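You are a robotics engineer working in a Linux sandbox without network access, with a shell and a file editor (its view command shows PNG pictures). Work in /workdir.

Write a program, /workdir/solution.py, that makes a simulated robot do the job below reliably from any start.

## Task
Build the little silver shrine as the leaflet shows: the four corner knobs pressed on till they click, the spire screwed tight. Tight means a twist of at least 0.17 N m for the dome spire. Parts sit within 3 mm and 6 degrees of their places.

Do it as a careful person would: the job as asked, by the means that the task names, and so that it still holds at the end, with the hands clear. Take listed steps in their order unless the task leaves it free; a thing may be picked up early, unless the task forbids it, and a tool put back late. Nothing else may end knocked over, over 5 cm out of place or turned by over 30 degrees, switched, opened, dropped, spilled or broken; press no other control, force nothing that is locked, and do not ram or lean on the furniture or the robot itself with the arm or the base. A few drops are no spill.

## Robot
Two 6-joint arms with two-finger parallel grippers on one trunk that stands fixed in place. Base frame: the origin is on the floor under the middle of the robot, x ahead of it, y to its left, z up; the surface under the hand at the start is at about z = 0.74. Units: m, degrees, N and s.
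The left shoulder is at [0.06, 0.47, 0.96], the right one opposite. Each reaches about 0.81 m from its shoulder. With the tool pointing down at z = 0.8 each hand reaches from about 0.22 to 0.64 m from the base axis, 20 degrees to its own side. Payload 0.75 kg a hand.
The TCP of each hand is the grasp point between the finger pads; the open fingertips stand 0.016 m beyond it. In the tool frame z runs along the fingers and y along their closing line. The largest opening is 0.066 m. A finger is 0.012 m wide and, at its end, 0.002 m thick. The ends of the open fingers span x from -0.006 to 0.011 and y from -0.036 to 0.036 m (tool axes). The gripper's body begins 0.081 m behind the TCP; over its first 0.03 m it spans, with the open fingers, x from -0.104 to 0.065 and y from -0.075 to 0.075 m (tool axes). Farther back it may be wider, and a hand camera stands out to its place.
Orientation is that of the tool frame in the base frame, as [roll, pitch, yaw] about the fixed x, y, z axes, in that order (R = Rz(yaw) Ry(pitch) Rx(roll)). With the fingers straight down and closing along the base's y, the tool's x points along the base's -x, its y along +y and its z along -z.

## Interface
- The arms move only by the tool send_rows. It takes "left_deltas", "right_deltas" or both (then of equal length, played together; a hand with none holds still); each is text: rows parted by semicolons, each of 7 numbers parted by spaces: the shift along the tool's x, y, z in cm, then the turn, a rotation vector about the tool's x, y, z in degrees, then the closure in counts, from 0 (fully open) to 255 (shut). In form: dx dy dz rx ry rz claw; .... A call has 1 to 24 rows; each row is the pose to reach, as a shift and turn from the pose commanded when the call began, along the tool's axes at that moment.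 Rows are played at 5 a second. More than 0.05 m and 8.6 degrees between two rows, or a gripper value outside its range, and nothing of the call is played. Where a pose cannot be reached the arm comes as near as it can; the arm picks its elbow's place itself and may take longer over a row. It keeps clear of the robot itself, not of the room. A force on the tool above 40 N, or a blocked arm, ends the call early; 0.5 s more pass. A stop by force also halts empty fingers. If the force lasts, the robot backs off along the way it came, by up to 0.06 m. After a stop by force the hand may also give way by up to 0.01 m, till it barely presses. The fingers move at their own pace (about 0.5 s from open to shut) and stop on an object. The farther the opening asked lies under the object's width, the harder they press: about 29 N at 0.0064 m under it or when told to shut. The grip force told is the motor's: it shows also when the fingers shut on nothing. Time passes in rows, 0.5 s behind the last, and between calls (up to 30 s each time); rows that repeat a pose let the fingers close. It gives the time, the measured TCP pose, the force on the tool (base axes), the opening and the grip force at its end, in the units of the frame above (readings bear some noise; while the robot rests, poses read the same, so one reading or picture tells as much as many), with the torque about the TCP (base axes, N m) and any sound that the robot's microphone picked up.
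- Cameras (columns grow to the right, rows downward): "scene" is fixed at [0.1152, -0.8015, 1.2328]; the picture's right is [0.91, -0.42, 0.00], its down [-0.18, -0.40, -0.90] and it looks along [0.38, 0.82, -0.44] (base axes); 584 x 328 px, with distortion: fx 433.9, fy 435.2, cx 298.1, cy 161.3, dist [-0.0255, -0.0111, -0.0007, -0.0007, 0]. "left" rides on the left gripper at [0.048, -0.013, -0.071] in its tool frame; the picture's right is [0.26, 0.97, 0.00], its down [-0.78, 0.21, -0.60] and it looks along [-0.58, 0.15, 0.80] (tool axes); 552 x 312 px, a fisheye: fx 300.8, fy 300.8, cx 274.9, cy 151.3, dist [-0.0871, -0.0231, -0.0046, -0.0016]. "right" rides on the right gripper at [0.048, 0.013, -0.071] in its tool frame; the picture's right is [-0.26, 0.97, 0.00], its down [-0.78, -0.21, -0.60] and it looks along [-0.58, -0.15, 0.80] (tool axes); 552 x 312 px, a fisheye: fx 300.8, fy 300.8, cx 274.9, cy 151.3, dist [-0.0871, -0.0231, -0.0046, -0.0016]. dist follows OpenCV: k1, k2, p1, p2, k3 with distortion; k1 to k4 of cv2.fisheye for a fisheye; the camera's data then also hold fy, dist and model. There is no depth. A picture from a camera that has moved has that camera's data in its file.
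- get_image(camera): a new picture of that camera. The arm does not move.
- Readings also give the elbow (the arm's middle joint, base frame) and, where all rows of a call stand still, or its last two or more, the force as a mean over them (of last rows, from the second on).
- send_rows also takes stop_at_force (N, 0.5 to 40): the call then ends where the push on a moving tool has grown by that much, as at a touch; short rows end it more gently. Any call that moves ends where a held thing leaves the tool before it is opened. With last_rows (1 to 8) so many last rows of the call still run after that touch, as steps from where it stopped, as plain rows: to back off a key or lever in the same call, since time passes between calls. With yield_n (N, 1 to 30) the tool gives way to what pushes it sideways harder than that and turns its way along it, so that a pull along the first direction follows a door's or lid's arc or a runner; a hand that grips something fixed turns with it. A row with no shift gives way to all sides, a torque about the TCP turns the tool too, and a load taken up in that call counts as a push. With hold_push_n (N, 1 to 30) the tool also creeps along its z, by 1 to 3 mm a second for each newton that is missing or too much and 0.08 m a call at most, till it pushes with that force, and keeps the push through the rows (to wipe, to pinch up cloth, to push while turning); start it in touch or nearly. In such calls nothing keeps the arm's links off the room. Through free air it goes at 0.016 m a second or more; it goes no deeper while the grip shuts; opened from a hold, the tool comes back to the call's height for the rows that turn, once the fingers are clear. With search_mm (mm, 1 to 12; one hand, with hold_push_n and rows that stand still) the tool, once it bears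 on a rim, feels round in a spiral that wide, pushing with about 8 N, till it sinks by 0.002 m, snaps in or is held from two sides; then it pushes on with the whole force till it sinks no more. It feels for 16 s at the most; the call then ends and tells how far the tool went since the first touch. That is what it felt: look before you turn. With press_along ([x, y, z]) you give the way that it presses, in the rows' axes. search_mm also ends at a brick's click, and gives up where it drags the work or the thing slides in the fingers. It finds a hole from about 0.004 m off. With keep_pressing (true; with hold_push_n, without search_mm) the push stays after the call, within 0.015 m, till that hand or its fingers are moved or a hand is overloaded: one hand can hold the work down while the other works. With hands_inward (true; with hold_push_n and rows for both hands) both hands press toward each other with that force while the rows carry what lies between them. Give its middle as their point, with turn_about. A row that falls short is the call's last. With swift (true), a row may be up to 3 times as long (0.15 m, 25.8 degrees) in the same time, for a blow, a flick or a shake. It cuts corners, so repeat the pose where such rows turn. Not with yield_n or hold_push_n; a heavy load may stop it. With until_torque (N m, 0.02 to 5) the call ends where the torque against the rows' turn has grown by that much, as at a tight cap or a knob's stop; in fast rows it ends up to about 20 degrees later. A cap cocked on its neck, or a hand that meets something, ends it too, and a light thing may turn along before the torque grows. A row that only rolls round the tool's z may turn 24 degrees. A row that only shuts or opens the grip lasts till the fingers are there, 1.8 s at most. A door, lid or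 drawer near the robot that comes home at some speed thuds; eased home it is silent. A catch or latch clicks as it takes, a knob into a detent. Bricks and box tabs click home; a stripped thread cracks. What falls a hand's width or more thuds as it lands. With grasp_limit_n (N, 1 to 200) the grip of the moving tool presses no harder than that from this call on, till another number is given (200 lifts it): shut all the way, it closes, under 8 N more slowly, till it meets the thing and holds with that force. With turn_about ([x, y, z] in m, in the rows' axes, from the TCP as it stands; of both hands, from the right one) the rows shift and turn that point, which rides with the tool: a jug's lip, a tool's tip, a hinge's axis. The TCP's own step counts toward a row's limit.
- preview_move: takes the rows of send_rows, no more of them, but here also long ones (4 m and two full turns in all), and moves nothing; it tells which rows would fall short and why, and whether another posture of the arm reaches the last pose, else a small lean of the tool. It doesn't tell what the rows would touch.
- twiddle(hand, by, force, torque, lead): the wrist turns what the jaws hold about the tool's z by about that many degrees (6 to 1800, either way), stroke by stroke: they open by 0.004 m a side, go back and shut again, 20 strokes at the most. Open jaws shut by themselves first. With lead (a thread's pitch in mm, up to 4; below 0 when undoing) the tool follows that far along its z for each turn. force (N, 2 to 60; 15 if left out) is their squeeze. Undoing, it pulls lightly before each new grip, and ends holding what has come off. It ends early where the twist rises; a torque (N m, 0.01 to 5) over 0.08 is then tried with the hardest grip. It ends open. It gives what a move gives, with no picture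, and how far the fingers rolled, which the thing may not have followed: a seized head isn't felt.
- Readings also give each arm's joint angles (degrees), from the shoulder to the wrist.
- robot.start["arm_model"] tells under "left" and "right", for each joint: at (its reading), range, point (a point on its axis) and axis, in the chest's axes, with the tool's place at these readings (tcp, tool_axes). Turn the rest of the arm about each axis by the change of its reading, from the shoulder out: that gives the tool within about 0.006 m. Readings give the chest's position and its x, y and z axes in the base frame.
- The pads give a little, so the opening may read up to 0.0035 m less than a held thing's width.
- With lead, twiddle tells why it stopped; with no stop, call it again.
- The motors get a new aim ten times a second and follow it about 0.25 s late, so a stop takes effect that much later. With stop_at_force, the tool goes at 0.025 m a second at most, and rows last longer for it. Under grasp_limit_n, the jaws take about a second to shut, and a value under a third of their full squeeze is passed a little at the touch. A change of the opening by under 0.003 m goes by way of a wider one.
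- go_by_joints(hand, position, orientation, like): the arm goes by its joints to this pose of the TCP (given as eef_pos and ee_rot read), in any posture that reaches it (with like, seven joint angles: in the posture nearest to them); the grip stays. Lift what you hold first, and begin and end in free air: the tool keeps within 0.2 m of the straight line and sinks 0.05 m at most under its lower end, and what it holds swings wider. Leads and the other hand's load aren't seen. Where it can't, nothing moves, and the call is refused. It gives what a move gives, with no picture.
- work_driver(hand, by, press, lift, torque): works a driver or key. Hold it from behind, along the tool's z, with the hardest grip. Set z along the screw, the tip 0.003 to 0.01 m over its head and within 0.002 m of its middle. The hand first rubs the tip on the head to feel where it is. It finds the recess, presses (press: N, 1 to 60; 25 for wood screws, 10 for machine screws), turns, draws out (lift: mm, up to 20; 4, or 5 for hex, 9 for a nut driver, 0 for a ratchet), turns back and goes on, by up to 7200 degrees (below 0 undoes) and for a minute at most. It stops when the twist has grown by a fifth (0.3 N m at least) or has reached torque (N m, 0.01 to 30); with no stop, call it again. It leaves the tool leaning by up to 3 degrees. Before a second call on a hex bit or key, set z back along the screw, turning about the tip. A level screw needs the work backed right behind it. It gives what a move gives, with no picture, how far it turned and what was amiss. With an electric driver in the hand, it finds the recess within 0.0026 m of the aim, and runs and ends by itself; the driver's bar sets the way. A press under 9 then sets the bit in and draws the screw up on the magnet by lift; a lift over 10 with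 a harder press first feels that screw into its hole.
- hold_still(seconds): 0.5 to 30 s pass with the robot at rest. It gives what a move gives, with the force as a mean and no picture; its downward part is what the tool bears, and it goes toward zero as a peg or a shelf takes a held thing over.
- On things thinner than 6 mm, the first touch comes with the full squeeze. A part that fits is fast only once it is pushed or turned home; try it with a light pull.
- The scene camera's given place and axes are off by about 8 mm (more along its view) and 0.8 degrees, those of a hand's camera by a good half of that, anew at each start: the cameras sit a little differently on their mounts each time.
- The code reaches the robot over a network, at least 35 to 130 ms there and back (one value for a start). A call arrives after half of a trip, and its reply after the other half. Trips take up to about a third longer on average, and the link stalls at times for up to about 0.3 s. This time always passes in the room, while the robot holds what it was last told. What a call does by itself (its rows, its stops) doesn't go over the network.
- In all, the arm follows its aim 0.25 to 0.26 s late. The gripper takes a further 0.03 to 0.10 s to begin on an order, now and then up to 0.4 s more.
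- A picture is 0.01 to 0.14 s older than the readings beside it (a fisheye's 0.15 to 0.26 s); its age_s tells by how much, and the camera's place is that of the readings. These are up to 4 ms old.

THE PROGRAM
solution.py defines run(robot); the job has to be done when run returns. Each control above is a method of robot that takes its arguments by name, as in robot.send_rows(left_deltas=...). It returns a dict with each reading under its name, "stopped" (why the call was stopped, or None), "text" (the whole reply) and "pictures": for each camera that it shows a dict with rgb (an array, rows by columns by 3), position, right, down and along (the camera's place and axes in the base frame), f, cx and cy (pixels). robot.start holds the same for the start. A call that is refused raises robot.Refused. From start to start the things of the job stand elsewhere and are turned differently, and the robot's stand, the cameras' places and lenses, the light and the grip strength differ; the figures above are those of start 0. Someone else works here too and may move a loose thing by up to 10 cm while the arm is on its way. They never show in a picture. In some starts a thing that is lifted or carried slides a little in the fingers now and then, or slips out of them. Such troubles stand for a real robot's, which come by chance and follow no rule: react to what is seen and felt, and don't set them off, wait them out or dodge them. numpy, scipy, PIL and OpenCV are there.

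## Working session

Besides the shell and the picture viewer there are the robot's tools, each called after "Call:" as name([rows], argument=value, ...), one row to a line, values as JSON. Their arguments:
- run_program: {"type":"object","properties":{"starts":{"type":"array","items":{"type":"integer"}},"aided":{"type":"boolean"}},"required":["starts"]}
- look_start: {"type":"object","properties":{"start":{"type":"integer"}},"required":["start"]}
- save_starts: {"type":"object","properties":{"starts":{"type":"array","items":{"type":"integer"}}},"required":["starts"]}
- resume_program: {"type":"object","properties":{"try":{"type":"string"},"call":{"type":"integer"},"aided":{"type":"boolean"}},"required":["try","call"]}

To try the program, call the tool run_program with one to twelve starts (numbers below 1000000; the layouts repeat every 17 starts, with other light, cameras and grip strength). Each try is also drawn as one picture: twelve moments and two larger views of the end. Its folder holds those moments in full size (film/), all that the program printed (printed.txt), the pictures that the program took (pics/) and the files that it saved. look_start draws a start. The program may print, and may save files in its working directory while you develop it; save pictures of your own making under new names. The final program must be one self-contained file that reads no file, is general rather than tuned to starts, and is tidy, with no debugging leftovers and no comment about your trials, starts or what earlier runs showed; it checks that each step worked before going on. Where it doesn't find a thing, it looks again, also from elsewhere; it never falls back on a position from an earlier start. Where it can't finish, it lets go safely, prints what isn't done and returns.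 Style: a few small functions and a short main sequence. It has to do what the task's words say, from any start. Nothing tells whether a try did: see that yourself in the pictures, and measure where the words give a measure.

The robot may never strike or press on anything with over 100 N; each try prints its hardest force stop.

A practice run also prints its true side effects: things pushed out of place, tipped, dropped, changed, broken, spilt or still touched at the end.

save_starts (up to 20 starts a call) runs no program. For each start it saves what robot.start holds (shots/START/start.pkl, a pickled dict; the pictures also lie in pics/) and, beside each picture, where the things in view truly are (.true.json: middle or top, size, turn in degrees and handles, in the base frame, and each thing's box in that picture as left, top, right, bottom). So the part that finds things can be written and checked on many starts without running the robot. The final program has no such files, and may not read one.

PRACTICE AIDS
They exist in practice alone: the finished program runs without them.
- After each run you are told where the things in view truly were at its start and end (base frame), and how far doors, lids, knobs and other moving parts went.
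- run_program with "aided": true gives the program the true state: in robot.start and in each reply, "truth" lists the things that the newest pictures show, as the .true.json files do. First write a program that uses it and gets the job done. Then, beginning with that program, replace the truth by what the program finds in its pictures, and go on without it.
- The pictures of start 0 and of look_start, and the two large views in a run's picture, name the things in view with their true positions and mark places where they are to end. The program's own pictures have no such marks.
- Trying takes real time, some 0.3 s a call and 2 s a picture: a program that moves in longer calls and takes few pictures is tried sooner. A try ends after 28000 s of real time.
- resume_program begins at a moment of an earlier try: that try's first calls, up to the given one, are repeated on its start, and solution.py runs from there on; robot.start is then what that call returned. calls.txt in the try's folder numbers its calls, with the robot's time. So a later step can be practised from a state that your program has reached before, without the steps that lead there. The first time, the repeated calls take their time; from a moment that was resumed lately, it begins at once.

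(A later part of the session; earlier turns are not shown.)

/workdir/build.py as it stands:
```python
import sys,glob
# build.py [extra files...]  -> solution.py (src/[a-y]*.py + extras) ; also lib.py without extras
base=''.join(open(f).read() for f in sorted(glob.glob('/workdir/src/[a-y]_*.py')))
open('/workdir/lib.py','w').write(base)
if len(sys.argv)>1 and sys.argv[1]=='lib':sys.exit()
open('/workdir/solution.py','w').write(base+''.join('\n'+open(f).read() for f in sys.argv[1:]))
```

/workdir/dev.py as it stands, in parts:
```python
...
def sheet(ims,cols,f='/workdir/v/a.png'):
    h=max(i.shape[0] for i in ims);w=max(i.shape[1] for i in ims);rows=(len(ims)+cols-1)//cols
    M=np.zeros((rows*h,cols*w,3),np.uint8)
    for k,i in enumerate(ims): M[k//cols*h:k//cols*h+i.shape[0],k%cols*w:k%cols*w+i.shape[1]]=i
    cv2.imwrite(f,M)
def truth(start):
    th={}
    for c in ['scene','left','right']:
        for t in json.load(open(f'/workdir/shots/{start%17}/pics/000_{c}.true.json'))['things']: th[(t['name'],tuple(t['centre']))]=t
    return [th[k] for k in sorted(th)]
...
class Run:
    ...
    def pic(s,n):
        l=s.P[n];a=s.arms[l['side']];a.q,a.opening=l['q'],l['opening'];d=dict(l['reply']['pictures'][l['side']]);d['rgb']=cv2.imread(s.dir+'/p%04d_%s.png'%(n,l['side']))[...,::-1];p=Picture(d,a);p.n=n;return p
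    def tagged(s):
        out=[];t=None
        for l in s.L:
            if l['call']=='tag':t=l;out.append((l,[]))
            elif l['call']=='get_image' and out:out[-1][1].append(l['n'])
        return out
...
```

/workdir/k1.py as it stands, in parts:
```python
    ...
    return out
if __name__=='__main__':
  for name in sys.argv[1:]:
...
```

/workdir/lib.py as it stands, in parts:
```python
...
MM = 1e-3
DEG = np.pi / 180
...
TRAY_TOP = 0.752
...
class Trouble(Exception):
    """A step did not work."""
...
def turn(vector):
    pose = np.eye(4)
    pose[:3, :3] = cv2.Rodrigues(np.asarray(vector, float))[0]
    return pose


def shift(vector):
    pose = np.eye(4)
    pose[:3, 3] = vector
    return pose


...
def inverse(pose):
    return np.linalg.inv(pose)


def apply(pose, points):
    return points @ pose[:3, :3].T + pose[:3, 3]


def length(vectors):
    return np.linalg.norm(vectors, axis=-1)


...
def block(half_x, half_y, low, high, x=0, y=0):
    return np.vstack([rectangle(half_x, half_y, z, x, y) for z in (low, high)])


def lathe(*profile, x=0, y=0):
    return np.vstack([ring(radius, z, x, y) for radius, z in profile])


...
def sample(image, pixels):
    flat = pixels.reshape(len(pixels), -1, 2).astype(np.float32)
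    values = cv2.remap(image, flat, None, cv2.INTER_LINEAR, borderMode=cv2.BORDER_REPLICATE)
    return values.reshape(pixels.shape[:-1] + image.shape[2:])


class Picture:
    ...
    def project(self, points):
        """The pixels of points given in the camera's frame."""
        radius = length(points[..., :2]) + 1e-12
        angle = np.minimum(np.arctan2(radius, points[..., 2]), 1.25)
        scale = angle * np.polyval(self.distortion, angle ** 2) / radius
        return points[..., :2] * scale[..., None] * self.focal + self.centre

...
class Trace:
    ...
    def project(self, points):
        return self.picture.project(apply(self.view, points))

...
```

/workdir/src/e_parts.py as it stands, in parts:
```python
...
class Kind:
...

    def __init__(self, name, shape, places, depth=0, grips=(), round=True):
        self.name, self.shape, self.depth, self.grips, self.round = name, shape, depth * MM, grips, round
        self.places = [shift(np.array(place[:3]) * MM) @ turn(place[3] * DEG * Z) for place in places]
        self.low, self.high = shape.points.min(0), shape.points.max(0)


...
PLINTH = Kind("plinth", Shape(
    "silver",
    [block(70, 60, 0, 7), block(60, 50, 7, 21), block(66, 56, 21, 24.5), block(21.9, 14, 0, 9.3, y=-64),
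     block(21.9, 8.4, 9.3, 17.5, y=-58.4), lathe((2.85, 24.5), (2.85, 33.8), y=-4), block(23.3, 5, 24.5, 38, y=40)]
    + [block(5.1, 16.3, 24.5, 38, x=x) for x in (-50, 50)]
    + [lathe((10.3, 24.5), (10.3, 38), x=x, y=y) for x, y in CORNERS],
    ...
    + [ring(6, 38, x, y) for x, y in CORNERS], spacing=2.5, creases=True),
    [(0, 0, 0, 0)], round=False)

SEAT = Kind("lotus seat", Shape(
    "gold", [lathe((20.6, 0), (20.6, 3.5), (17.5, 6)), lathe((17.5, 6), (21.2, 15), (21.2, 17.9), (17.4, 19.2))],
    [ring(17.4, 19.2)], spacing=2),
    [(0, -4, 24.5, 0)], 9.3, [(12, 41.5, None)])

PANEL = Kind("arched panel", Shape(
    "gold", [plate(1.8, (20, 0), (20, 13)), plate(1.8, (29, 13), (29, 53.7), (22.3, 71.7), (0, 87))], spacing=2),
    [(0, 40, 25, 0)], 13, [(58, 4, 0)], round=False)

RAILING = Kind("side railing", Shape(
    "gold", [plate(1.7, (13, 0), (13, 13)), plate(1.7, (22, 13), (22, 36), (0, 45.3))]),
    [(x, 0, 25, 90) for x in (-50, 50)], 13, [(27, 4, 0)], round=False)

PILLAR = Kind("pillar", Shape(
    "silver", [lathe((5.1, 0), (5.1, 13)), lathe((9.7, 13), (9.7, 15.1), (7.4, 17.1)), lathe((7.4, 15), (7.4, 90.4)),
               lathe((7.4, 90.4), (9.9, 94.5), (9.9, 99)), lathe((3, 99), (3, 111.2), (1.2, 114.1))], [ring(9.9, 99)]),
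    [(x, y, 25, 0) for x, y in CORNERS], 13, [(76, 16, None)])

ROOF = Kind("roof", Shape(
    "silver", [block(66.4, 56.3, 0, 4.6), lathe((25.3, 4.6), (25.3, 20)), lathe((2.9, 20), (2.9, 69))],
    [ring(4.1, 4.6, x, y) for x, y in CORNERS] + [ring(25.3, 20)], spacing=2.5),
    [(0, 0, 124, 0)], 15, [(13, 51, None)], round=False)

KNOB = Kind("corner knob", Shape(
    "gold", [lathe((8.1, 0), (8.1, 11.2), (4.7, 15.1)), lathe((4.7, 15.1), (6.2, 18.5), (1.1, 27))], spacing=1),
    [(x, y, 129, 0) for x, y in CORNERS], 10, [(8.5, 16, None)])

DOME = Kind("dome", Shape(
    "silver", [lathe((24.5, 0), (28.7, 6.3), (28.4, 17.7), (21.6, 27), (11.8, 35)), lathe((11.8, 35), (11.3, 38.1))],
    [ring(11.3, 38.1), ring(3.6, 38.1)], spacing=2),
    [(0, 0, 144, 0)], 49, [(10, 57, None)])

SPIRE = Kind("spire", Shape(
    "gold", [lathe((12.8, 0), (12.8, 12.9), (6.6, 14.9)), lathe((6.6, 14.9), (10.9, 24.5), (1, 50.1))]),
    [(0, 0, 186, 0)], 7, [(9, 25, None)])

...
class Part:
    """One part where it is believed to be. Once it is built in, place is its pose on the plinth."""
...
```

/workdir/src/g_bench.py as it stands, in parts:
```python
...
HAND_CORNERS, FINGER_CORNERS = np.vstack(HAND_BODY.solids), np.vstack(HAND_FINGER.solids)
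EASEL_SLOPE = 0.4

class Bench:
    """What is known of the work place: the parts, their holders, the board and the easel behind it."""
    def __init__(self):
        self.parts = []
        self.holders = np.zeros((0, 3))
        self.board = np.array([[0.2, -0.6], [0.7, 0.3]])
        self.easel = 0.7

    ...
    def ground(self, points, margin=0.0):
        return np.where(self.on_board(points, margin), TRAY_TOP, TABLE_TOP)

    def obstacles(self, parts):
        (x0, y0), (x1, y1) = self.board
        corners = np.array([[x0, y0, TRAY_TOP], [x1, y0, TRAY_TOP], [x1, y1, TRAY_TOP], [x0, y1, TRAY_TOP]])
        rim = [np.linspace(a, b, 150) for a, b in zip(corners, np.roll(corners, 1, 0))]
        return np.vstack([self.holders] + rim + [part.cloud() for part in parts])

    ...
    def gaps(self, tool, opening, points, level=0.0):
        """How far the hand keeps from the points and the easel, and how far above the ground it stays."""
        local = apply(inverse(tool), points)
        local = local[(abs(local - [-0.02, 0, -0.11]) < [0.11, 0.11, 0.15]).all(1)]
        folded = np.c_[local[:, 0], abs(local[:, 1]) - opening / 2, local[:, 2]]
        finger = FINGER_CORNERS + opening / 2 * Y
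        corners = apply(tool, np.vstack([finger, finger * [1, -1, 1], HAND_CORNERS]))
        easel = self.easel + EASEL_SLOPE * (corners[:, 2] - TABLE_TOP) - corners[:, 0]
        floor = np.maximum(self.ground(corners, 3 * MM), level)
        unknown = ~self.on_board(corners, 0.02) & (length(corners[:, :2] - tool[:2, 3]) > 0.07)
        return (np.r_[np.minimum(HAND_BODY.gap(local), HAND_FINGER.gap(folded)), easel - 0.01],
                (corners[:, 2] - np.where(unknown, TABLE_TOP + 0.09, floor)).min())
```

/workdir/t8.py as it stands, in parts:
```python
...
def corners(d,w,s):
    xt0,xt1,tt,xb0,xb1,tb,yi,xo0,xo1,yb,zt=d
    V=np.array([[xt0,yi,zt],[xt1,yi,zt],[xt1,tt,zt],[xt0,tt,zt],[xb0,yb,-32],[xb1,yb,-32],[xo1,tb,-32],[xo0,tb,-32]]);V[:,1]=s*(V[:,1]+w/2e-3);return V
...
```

```bash
cd /workdir; cat > d1.py <<'E'
from dev import *
import sys
def survey_pics(r):
    return [r.pic(n) for t,ns in r.tagged() if t['name'] in('survey',) for n in ns]
def ortho(p,img,z,x0=.18,x1=.72,y0=-.62,y1=.3,res=.001):
    xs=np.arange(x1,x0,-res);ys=np.arange(y1,y0,-res)
    G=np.stack(np.broadcast_arrays(xs[:,None],ys[None],z),-1);L=apply(inverse(p.pose),G);u=p.project(L)
    w=sample(p.free,u)*(L[...,2]>.3*length(L))*((u>0)&(u<p.size-1)).all(-1)
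    return sample(img,u),w*(.3/length(L))**2
if __name__=='__main__':
    r=Run(sys.argv[1]);P=survey_pics(r);ims=[]
    for key in ('rgb','silver','gold'):
        O=[ortho(p,p.rgb if key=='rgb' else np.repeat(p.made_of[key][...,None],3,2)*255,.762) for p in P]
        W=sum(w for o,w in O);im=sum(o*w[...,None] for o,w in O)/(W[...,None]+1e-9);ims.append(im[...,::-1].astype(np.uint8))
    ims.append(np.repeat(np.clip(sum((w>0)*1 for o,w in O)*20,0,255).astype(np.uint8)[...,None],3,2))
    sheet(ims,2)
E
OMP_NUM_THREADS=1 python3 d1.py 009_start5
```

```text
(no output)
```

View /workdir/v/a.png

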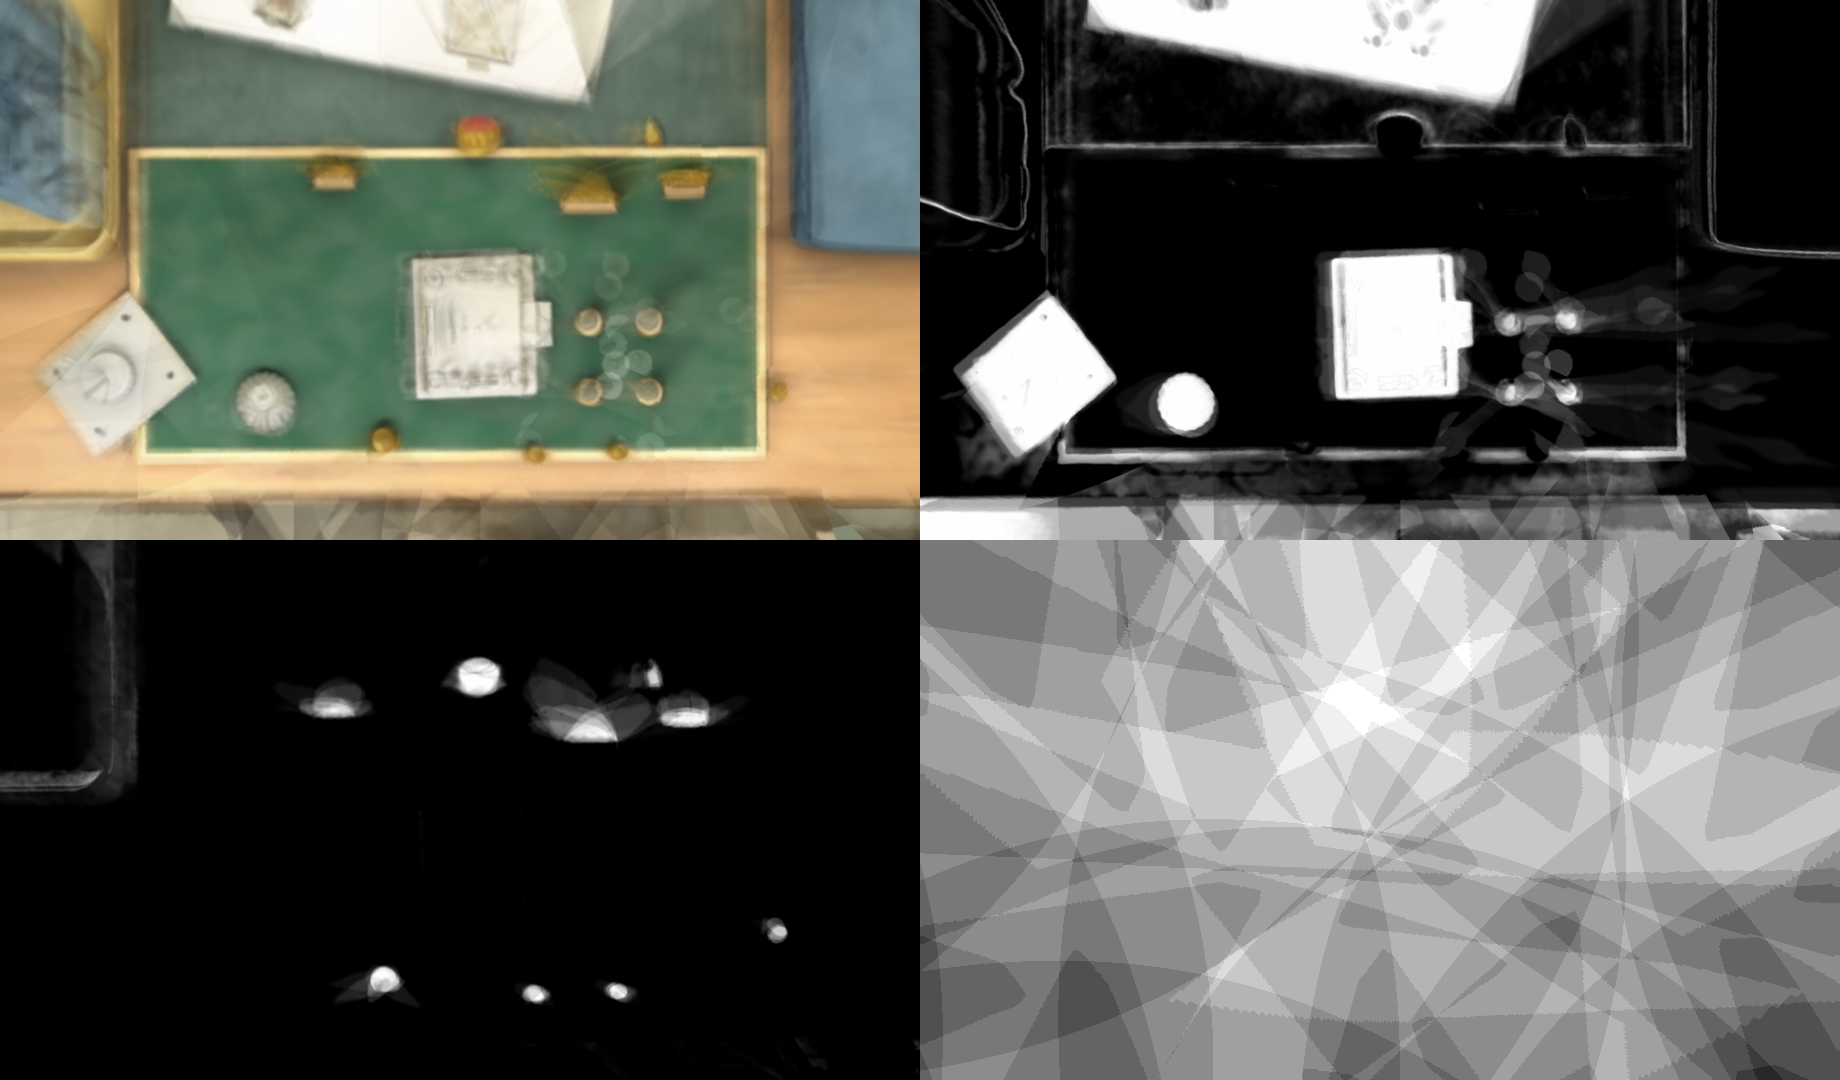

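```bash
cd /workdir; cat > d2.py <<'E'
from d1 import *
ims=[]
for name in sys.argv[1:]:
    r=Run(name);P=survey_pics(r)
    for key in ('rgb','silver','gold'):
        O=[ortho(p,p.rgb if key=='rgb' else np.repeat(p.made_of[key][...,None],3,2)*255,.762,res=.002,x1=.76) for p in P]
        W=sum(w for o,w in O);im=sum(o*w[...,None] for o,w in O)/(W[...,None]+1e-9);ims.append(im[...,::-1].astype(np.uint8))
sheet(ims,3)
E
OMP_NUM_THREADS=1 python3 d2.py 009_start7 009_start8 009_start10 009_start11 009_start13 009_start16
```

```text
(no output)
```

View /workdir/v/a.png

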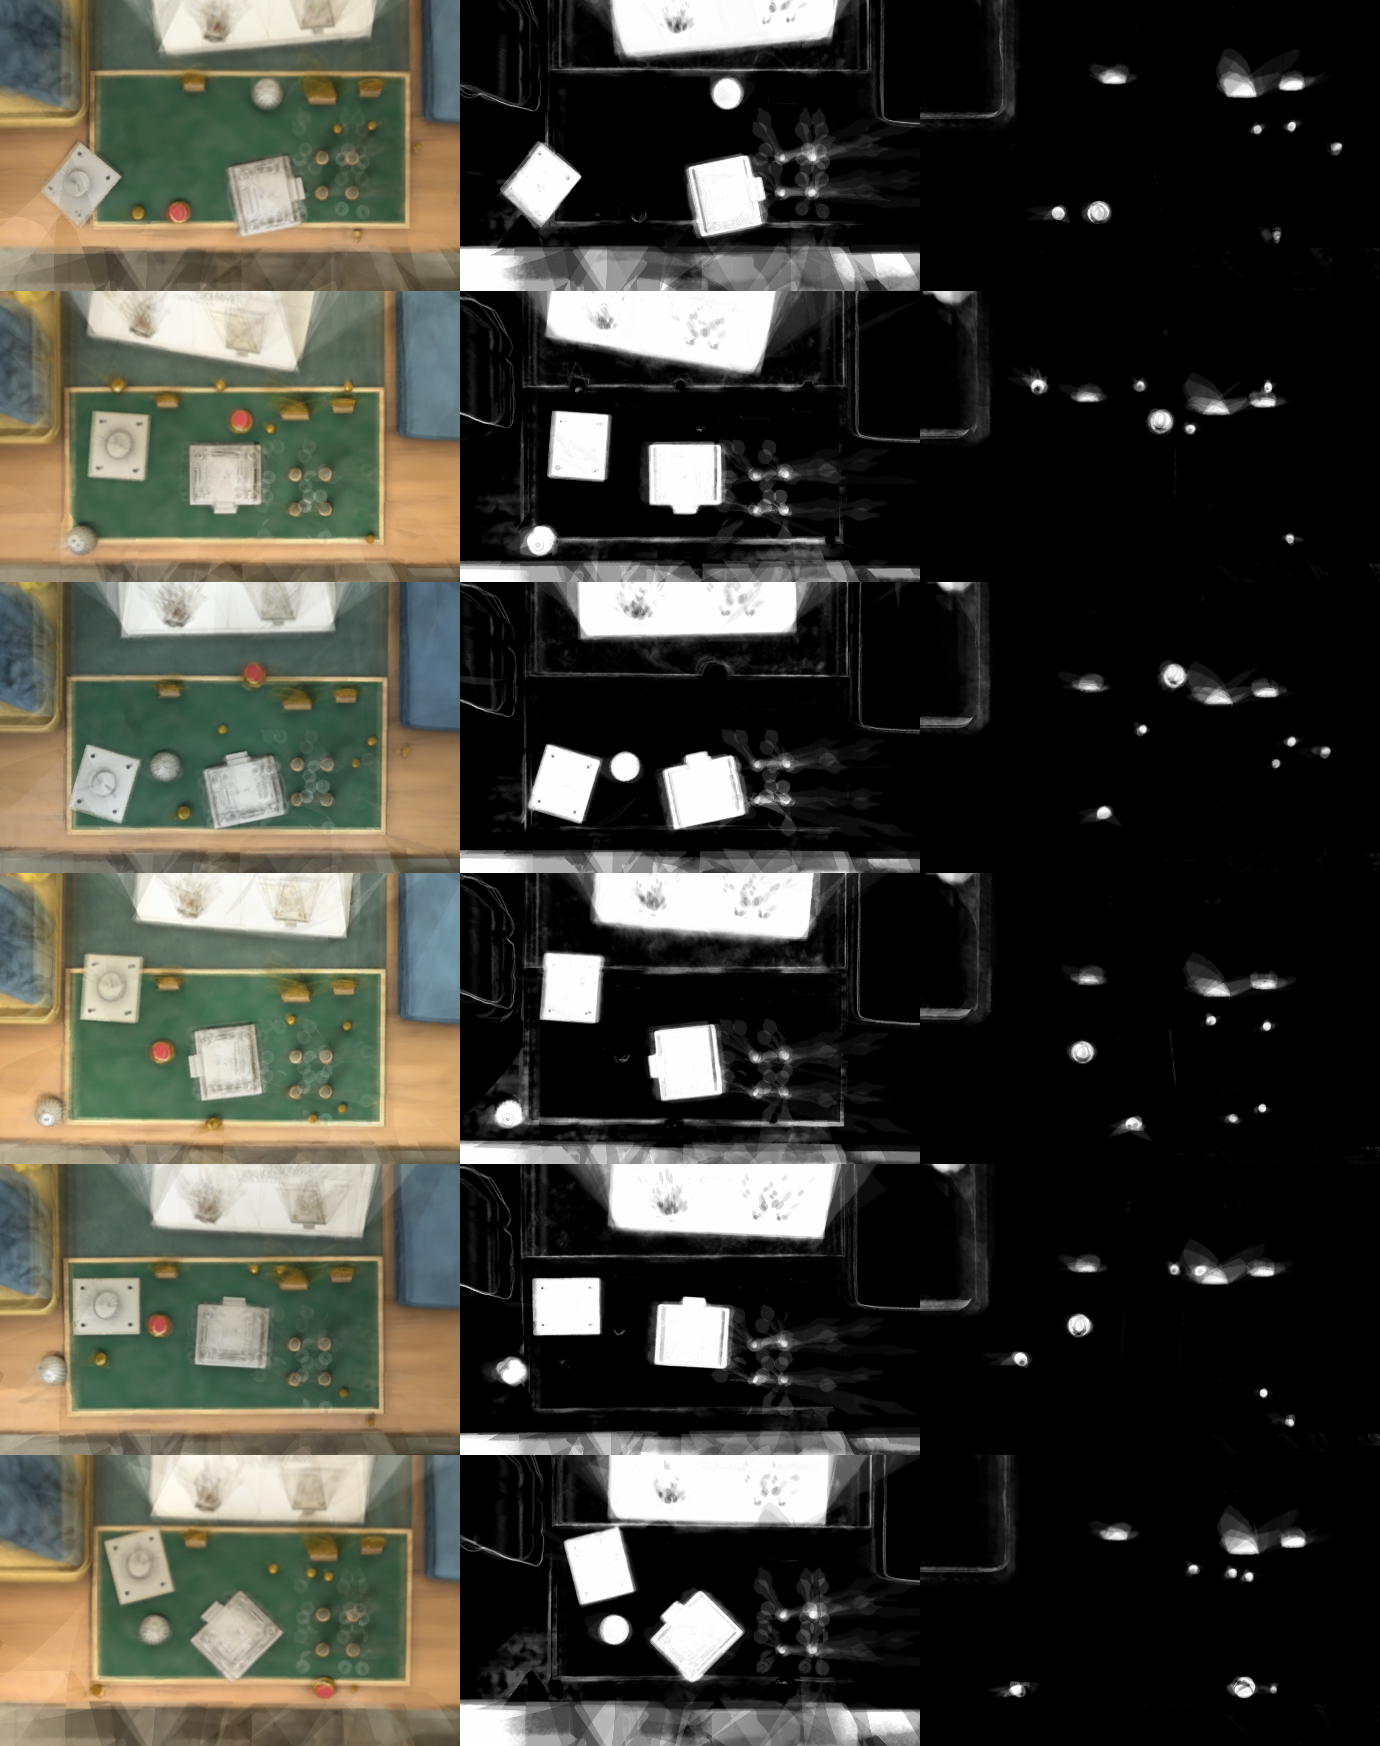

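```bash
cd /workdir; cat > d3.py <<'E'
from d1 import *
ims=[]
for name in sys.argv[1:]:
    r=Run(name);P=survey_pics(r)
    O=[ortho(p,p.made_of['felt'],.752,res=.002,x1=.76) for p in P]
    W=sum(w for o,w in O);im=sum(o*w for o,w in O)/(W+1e-9)
    m=(im>.5);xs=np.flatnonzero(m.sum(1)>60);ys=np.flatnonzero(m.sum(0)>30)
    print(name,.76-.002*xs[[-1,0]],(.3-.002*ys[[-1,0]]), np.diff(xs[[0,-1]])*2,np.diff(ys[[0,-1]])*2)
    ims.append(np.repeat((im*255).astype(np.uint8)[...,None],3,2))
# easel slope: sharpness of the mosaic on slanted planes
r=Run('009_start16');P=survey_pics(r)
for x0 in np.arange(.60,.66,.005):
  row=[]
  for sl in (.2,.3,.35,.4,.45,.5,.6):
    G=np.stack(np.broadcast_arrays(x0+sl*np.arange(0.03,.22,.002)[:,None],np.arange(.0,-.35,-.002)[None],.74+np.arange(0.03,.22,.002)[:,None]),-1);V=[];W=[]
    for p in P:
        L=apply(inverse(p.pose),G);u=p.project(L);w=sample(p.free,u)*(L[...,2]>.3*length(L))*((u>0)&(u<p.size-1)).all(-1);g=sample(p.rgb.mean(2),u);V.append(g-cv2.GaussianBlur(g,(0,0),6));W.append(cv2.erode(w.astype(np.float32),np.ones((9,9))))
    V,W=np.array(V),np.array(W);m=(V*W).sum(0)/(W.sum(0)+1e-9);k=W.sum(0)>1.5;row.append((m[k]**2).sum()/((V*V*W).sum(0)/(W.sum(0)+1e-9))[k].sum())
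  print(round(x0,3),np.array(row))
sheet(ims,4)
E
OMP_NUM_THREADS=1 python3 d3.py 009_start5 009_start7 009_start8 009_start9 009_start10 009_start11 009_start13 009_start16
```

```text
009_start5 [0.27 0.57] [-0.51  0.16] [296] [670]
009_start7 [0.32 0.61] [-0.61  0.11] [294] [720]
009_start8 [0.27 0.56] [-0.62  0.16] [294] [776]
009_start9 [0.27 0.57] [-0.62  0.16] [298] [780]
009_start10 [0.27 0.56] [-0.53  0.16] [296] [690]
009_start11 [0.27 0.56] [-0.51  0.16] [296] [668]
009_start13 [0.27 0.57] [-0.62  0.16] [298] [778]
009_start16 [0.31 0.61] [-0.62  0.1 ] [294] [720]
0.6 [0.16 0.2  0.23 0.25 0.29 0.33 0.38]
0.605 [0.19 0.27 0.3  0.32 0.34 0.35 0.35]
0.61 [0.27 0.32 0.31 0.31 0.31 0.31 0.32]
0.615 [0.29 0.27 0.27 0.27 0.28 0.29 0.34]
0.62 [0.26 0.24 0.25 0.27 0.29 0.31 0.39]
0.625 [0.23 0.25 0.27 0.28 0.31 0.33 0.46]
0.63 [0.24 0.26 0.28 0.31 0.33 0.39 0.6 ]
0.635 [0.25 0.29 0.31 0.35 0.39 0.47 0.79]
0.64 [0.26 0.32 0.36 0.41 0.49 0.6  0.86]
0.645 [0.29 0.37 0.43 0.51 0.61 0.74 0.74]
0.65 [0.34 0.45 0.52 0.6  0.69 0.8  0.59]
0.655 [0.4  0.51 0.58 0.65 0.74 0.74 0.49]
0.66 [0.44 0.56 0.61 0.68 0.73 0.62 0.42]
```

View /workdir/v/a.png

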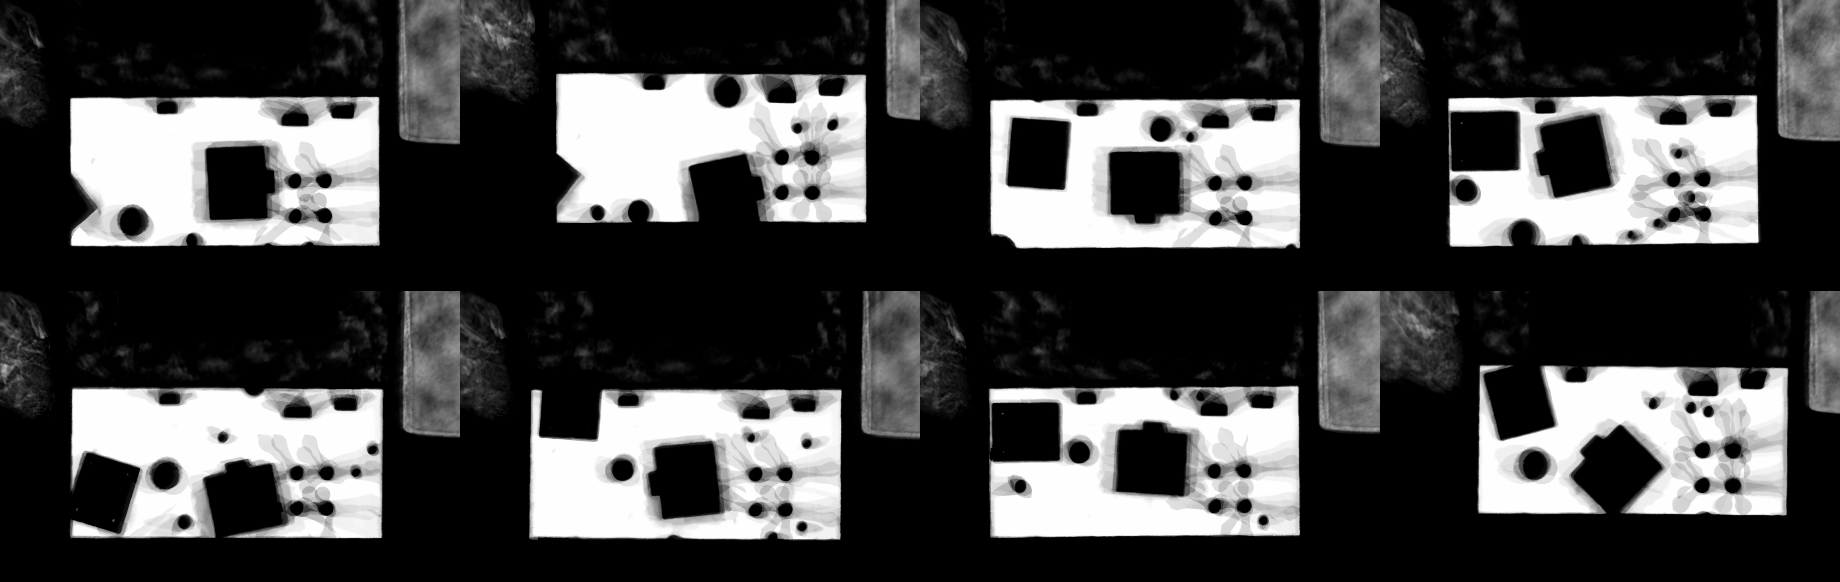

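```bash
cd /workdir; cat > src/i_recognition.py <<'E'


# ------------------------------------------------------------- recognition
# Pictures are laid flat on the board's plane. There a part shows as the shadow that it would cast from the camera.

CELL = 1.5 * MM
MAP_CORNER = np.array([0.16, -0.66, TRAY_TOP])
MAP = MAP_CORNER + CELL * np.stack(np.meshgrid(np.arange(420), np.arange(680), 0), -1)[:, :, 0]


class Overhead:
    """A picture laid flat: how much each cell counts, and its evidence for (above zero) or against each material."""

    def __init__(self, picture):
        camera = picture.pose
        sight = apply(inverse(camera), MAP)
        pixels = picture.project(sight)
        self.eye = camera[:3, 3]
        self.weight = sample(picture.free, pixels) * (sight[..., 2] > 0.35 * length(sight))
        self.weight *= np.minimum(1, 0.33 / length(sight)).astype(np.float32) ** 3
        self.evidence = {name: (2 * sample(picture.made_of[name], pixels) - 1) * self.weight
                         for name in ("gold", "silver", "felt")}

    def cells(self, points):
        scale = (self.eye[2] - TRAY_TOP) / np.maximum(self.eye[2] - points[..., 2:], 0.05)
        return (self.eye + (points - self.eye) * scale - MAP_CORNER)[..., :2] / CELL

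    def raised(self, layer, height):
        """A layer as it lies on a plane at that height."""
        origin, across = self.cells(MAP[[0, 0], [0, 1]] + (height - TRAY_TOP) * Z)
        scale = across[0] - origin[0]
        return cv2.warpAffine(layer, np.c_[scale * np.eye(2), origin], layer.shape[::-1], flags=cv2.WARP_INVERSE_MAP | 1)

    def shadow(self, solids, pose, margin=4):
        """The cells that the solids cover, as a small picture, and where its corner lies."""
        outlines = [self.cells(apply(pose, points)) for points in solids]
        low, high = np.vstack(outlines).min(0).astype(int) - margin, np.vstack(outlines).max(0).astype(int) + margin
        covered = np.zeros((high - low + 2)[::-1], np.uint8)
        for outline in outlines:
            cv2.fillConvexPoly(covered, cv2.convexHull((16 * (outline - low)).astype(np.int32)), 1, shift=4)
        return covered, low

    def support(self, kind, pose, reach):
        """For each sideways step of a part, how well its shadow is filled and left bare around; and what that counts."""
        covered, low = self.shadow(kind.showing, pose)
        border = cv2.dilate(covered, np.ones((7, 7), np.uint8)) - covered
        pattern = (covered / covered.sum() - border / border.sum()).astype(np.float32)
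        return (cv2.matchTemplate(cut(self.evidence[kind.shape.colour], low - reach, np.add(pattern.shape, 2 * reach)),
                                  pattern, cv2.TM_CCORR), (abs(pattern) * cut(self.weight, low, pattern.shape)).sum())

    def explain(self, part):
        """Takes a known part's shadow out of the evidence."""
        covered, low = self.shadow(part.kind.shape.solids, part.pose)
        left = 1 - cut(cv2.dilate(covered, np.ones((3, 3), np.uint8)), -low, self.weight.shape)
        for layer in (self.weight, *self.evidence.values()):
            layer *= left


def cut(image, corner, shape):
    """A piece of an image, with zeros where it reaches beyond."""
    return cv2.warpAffine(image, np.c_[np.eye(2), -corner], (int(shape[1]), int(shape[0])), flags=cv2.INTER_NEAREST)


def mosaic(views, material, height):
    """The share of the views that show the material, for each cell of a plane at that height."""
    weight = sum(view.raised(view.weight, height) for view in views)
    return (sum(view.raised(view.evidence[material], height) for view in views) + weight) / (2 * weight + 0.3)


def blobs(views, kind, count):
    """The places with most of the kind's material in a patch of its size."""
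    radius = min(kind.high[0], 0.04) / CELL
    share = mosaic(views, kind.shape.colour, TRAY_TOP + kind.waist)
    patches = cv2.GaussianBlur(share, (0, 0), radius / 2) - cv2.GaussianBlur(share, (0, 0), radius * 1.5)
    peaks = (patches >= cv2.dilate(patches, np.ones((int(radius) * 2 + 1,) * 2))) & (patches > 0.03)
    return MAP[peaks][np.argsort(-patches[peaks])[:count]]


def rests(bench, kind, place):
    """The ways in which a part may rest with its middle over a place: upright, lying or tipped off the board."""
    yaws = [0] if kind.round else np.arange(0, 360 if kind is PLINTH else 180, 7.5) * DEG
    tilts = [np.eye(4)]
    if kind.lying:
        tilts += [turn(yaw * Z) @ turn(kind.lying * DEG * Y) for yaw in np.arange(0, 360, 20) * DEG]
    elif kind in (SEAT, DOME, ROOF):
        beyond = np.r_[place[:2] - bench.board[1], bench.board[0] - place[:2]]
        tilts += [turn(tilt * DEG * (Y, -X, -Y, X)[beyond.argmax()]) for tilt in ((7,) if kind is ROOF else (15, 25, 35))
                  if -6 * MM < beyond.max() < 1.2 * kind.high[0]]
    for tilt in tilts:
        for yaw in yaws:
            yield bench.dropped(kind, shift(place) @ tilt @ turn(yaw * Z) @ shift(-kind.waist * Z))


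def best_rest(views, bench, kind, place, reach, apart=False):
    """The best (score, pose) for a part near a place; with apart, each view may be off by itself."""
    views = [view for view in views if cut(view.weight, view.cells(place).astype(int) - 10, (21, 21)).mean() > 0.1]
    reach, best = int(reach / CELL), (0, None)
    for pose in rests(bench, kind, place) if views else ():
        scores, counts = zip(*(view.support(kind, pose, reach) for view in views))
        total = sum(scores)
        score = (sum(each.max() for each in scores) if apart else total.max()) / (sum(counts) + 0.3)
        if score > best[0]:
            row, column = np.unravel_index(total.argmax(), total.shape)
            best = score, shift(CELL * np.array([column - reach, row - reach, 0])) @ pose
    return best


def recognise(views, bench, kinds, near=None):
    """Finds a part for each of the kinds, where the views show one; near is a place to keep to."""
    found = []
    for kind in sorted(kinds, key=LARGEST_FIRST.index):
        places = [place for place in blobs(views, kind, 12) if near is None or length((place - near)[:2]) < 0.04]
        score, pose = max((best_rest(views, bench, kind, place, 0.014) for place in places),
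                          key=lambda entry: entry[0], default=(0, None))
        if score > 0.3:
            score, pose = best_rest(views, bench, kind, apply(pose, kind.waist * Z), 0.005)
        if score > 0.45:
            found.append(Part(kind, pose))
            found[-1].score = score
            for view in views:
                view.explain(found[-1])
    return found


def largest_patch(mask):
    _, labels, stats, _ = cv2.connectedComponentsWithStats(cv2.morphologyEx(mask.astype(np.uint8), cv2.MORPH_OPEN, np.ones((5, 5))))
    if len(stats) < 2:
        raise Trouble("the board and the leaflet were not found")
    return labels == 1 + stats[1:, cv2.CC_STAT_AREA].argmax()


def find_furniture(views, bench):
    """Finds the board by its felt, and the foot of the easel by the leaflet behind it."""
    felt = MAP[largest_patch(mosaic(views, "felt", TRAY_TOP) > 0.7)][:, :2]
    bench.board = np.percentile(felt, [0.3, 99.7], axis=0) + np.array([[-1], [1]]) * BOARD_RIM
    leaflet = largest_patch((mosaic(views, "silver", TRAY_TOP) > 0.6) & (MAP[..., 0] > bench.board[1, 0] + 0.005))
    rows = np.flatnonzero(leaflet.any(1))
    foot = MAP[rows, leaflet[rows].argmax(1)][len(rows) // 4:-len(rows) // 4]
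    bench.easel = np.polyfit(foot[:, 1], foot[:, 0], 1)
E
python3 - <<'E'
s=open('/workdir/src/e_parts.py').read()
s=s.replace('''    def __init__(self, name, shape, places, depth=0, grips=(), round=True):
        self.name, self.shape, self.depth, self.grips, self.round = name, shape, depth * MM, grips, round
''','''    def __init__(self, name, shape, places, waist, depth=0, grips=(), round=True, lying=0, holder=None):
        self.name, self.shape, self.grips, self.round, self.lying = name, shape, grips, round, lying
        self.waist, self.depth, self.holder = waist * MM, depth * MM, holder
        self.showing = shape.solids if holder is None else shape.solids[1:]
''')
s=s.replace('[(0, 0, 0, 0)], round=False)','[(0, 0, 0, 0)], 15, round=False)')
s=s.replace('[(0, -4, 24.5, 0)], 9.3,','[(0, -4, 24.5, 0)], 10, 9.3,')
s=s.replace('[(0, 40, 25, 0)], 13, [(58, 4, 0)], round=False)','[(0, 40, 25, 0)], 35, 13, [(58, 4, 0)], round=False, holder=block(24, 7, 0, 13))')
s=s.replace('(-50, 50)], 13, [(27, 4, 0)], round=False)','(-50, 50)], 25, 13, [(27, 4, 0)], round=False, holder=block(18, 7, 0, 13))')
s=s.replace('CORNERS], 13, [(76, 16, None)])','CORNERS], 60, 13, [(76, 16, None)], holder=lathe((13, 0), (13, 13)))')
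s=s.replace('[(0, 0, 124, 0)], 15,','[(0, 0, 124, 0)], 4, 15,')
s=s.replace('CORNERS], 10, [(8.5, 16, None)])','CORNERS], 9, 10, [(8.5, 16, None)], lying=86)')
s=s.replace('[(0, 0, 144, 0)], 49,','[(0, 0, 144, 0)], 14, 49,')
s=s.replace('[(0, 0, 186, 0)], 7, [(9, 25, None)])','[(0, 0, 186, 0)], 14, 7, [(9, 25, None)], lying=98)')
s=s.replace("SPIRE]\n","SPIRE]\nLARGEST_FIRST = [PLINTH, ROOF, PILLAR, DOME, PANEL, SEAT, RAILING, SPIRE, KNOB]\n")
open('/workdir/src/e_parts.py','w').write(s)
s=open('/workdir/src/g_bench.py').read()
s=s.replace('EASEL_SLOPE = 0.4','EASEL_SLOPE, BOARD_RIM = 0.5, 0.012').replace('self.easel = 0.7','self.easel = np.array([0, 0.65])')
s=s.replace("easel = self.easel + EASEL","easel = np.polyval(self.easel, corners[:, 1]) + EASEL")
s=s.replace('''    def obstacles(self''','''    def dropped(self, kind, pose):
        """The pose at the height at which the part rests."""
        cloud = apply(pose, kind.shape.cloud)
        return shift((self.ground(cloud, -2 * MM) - cloud[:, 2]).max() * Z) @ pose

    def obstacles(self''')
open('/workdir/src/g_bench.py','w').write(s)
E
cat > d4.py <<'E'
from d1 import *
def tp(t):
    k=KINDS[t['name'].split()[-1]];return k,np.array(t['centre']),t
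for name in sys.argv[1:]:
    r=Run(name);P=survey_pics(r);t0=time.time();V=[Overhead(p) for p in P];b=Bench();find_furniture(V,b);print(name,b.board.ravel()*1000,b.easel*[1,1000],'%.1fs'%(time.time()-t0))
    F=recognise(V,b,[k for k in LARGEST_FIRST for _ in k.places]);T=[tp(t) for t in truth(int(name.split('start')[1]))];out=[]
    for p in F:
        c=apply(p.pose,(p.kind.low+p.kind.high)/2);k,tc,t=min((e for e in T if e[0] is p.kind),key=lambda e:length(e[1]-c))
        tilt=np.arccos(p.pose[2,2].clip(-1,1))/DEG;yaw=np.arctan2(p.pose[1,0],p.pose[0,0])/DEG
        out.append('%s %.2f (%.0f %.0f %.0f)'%(k.name.split()[-1][:3],p.score,*(c-tc)/MM)+(' T%.0f/%d'%(tilt,t['tilt']) if tilt>1 or t['tilt']>1 else '')+('' if k.round else ' y%.0f'%((yaw-t['yaw']+90)%(360 if k is PLINTH else 180)-90)))
    print('  ',len(F),'; '.join(out),'%.0fs'%(time.time()-t0),flush=True)
E
export OMP_NUM_THREADS=1; python3 build.py lib; (python3 d4.py 009_start5 009_start7 009_start8 009_start9 > /tmp/o1 2>&1 &  python3 d4.py 009_start10 009_start11 009_start13 009_start16 >/tmp/o2 2>&1; wait); cat /tmp/o1 /tmp/o2
```

```text
009_start5 [ 259.  -466.5  575.5  169.5] [  0.19 676.12] 3.1s
   14 pli 0.66 (-54 368 0) y-54; roo 0.55 (31 -372 2) T0/7 y-38; pil 0.49 (3 2 -1); pil 0.52 (5 2 -1); dom 0.80 (2 0 0); pan 0.76 (5 0 -1) y0; sea 0.70 (4 0 0) T35/35; rai 0.73 (5 -1 -0) y0; rai 0.66 (4 1 -0) y0; spi 0.67 (3 -1 0); kno 0.66 (5 -0 0); kno 0.60 (4 -1 0); kno 0.59 (5 0 0); kno 0.52 (0 -2 5) T0/86 71s
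009_start7 [ 307.  -520.5  623.5  115.5] [ -0.09 654.09] 3.8s
   14 pli 0.66 (25 383 0) y130; pil 0.68 (2 -4 -1); pil 0.61 (-1 -4 -1); pil 0.58 (2 -2 -1); dom 0.79 (4 -3 0); pan 0.82 (2 -4 -1) y0; sea 0.62 (1 -0 -0); rai 0.75 (2 -5 -0) y0; rai 0.73 (4 -3 -0) y0; spi 0.66 (-1 0 0); kno 0.70 (-1 -3 0); kno 0.65 (1 -4 0); kno 0.63 (1 -4 0); kno 0.49 (-0 -3 1) T86/86 68s
009_start8 [ 254.5 -468.   571.   169.5] [  0.18 653.58] 3.1s
   13 pli 0.73 (68 222 0) y-90; roo 0.55 (-56 -196 -1) y4; pil 0.48 (0 2 -1); dom 0.67 (-3 1 0); pan 0.74 (0 -1 -1) y0; sea 0.63 (-1 -1 -0); rai 0.70 (0 -2 -0) y0; rai 0.67 (1 1 -0) y0; spi 0.59 (1 1 0); kno 0.63 (-0 -1 0); kno 0.59 (-0 -0 0); kno 0.57 (-1 -1 0); kno 0.52 (-0 1 0) 67s
009_start9 [ 260.5 -465.   578.5  169.5] [ -0.05 641.94] 4.4s
   13 pli 0.73 (47 181 0) y259; roo 0.51 (-6 -166 -1) y8; pil 0.51 (7 3 -1); dom 0.76 (2 3 0); pan 0.78 (8 3 -1) y0; sea 0.61 (3 4 -0); rai 0.77 (10 4 -0) y0; rai 0.67 (6 5 -0) y0; spi 0.66 (5 2 0); kno 0.59 (6 3 0); kno 0.59 (5 3 0); kno 0.54 (6 2 0); kno 0.53 (8 3 0) 92s
009_start10 [ 257.5 -472.5  575.5  166.5] [ -0.03 659.6 ] 3.9s
   13 pli 0.67 (16 287 0) y63; pil 0.52 (2 -3 -1); pil 0.49 (1 -3 -1); dom 0.83 (2 -2 0); pan 0.74 (2 -6 -1) y0; sea 0.64 (4 -4 -0) T15/0; rai 0.73 (2 -7 -0) y0; rai 0.60 (4 -4 -0) y0; spi 0.66 (2 -1 0); kno 0.70 (0 -6 0); kno 0.65 (1 -6 0); kno 0.64 (2 -5 0); kno 0.59 (2 -3 0) 86s
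009_start11 [ 254.5 -471.   572.5  169.5] [  0.07 664.44] 2.9s
   12 pli 0.60 (0 -2 0) y90; roo 0.62 (-8 2 -1) y3; dom 0.52 (-5 7 0); pan 0.75 (0 -3 -1) y0; sea 0.64 (1 -0 -0); rai 0.71 (1 -4 -0) y0; rai 0.61 (1 -3 -0) y0; spi 0.65 (-1 2 0); kno 0.65 (-1 -2 0); kno 0.63 (-2 -1 0); kno 0.59 (-1 -2 0); kno 0.51 (-3 1 0) 62s
009_start13 [ 259.  -466.5  577.   169.5] [  0.05 640.07] 2.9s
   12 pli 0.72 (66 250 0) y4; roo 0.48 (-48 -228 -1) y-82; dom 0.67 (-1 -0 4) T35/16; pan 0.79 (6 2 -1) y0; sea 0.64 (5 2 -0); rai 0.76 (8 3 -0) y0; rai 0.69 (6 4 -0) y0; spi 0.66 (3 3 0); kno 0.63 (6 2 0); kno 0.63 (5 1 0); kno 0.63 (5 -1 0); kno 0.58 (6 2 0) 69s
009_start16 [ 304.  -523.5  619.   112.5] [  0.02 638.43] 4.3s
   15 pli 0.65 (127 182 0) y239; roo 0.49 (-118 -210 -1) y22; pil 0.66 (-3 -7 -1); pil 0.56 (-3 -5 -1); pil 0.58 (-5 -5 -1); dom 0.83 (-1 -4 0); pan 0.78 (-1 -8 -1) y0; sea 0.62 (-3 -4 1) T35/37; rai 0.74 (-3 -8 -0) y0; rai 0.70 (1 -7 -0) y0; spi 0.58 (-0 -1 0); kno 0.64 (-2 -7 0); kno 0.63 (-3 -7 0); kno 0.59 (-1 -6 0); kno 0.51 (-3 -4 0) 95s
```

```bash
cd /workdir; cat > d5.py <<'E'
from d1 import *
ims=[]
for name,n in (('009_start13',7),('009_start13',13),('009_start11',15),('009_start8',9)):
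    p=Run(name).pic(n);ims+=[p.rgb[...,::-1].astype(np.uint8),np.repeat((p.made_of['silver']*p.free*255).astype(np.uint8)[...,None],3,2),np.repeat((p.made_of['felt']*p.free*255).astype(np.uint8)[...,None],3,2)]
sheet(ims,3)
E
OMP_NUM_THREADS=1 python3 d5.py
```

```text
(no output)
```

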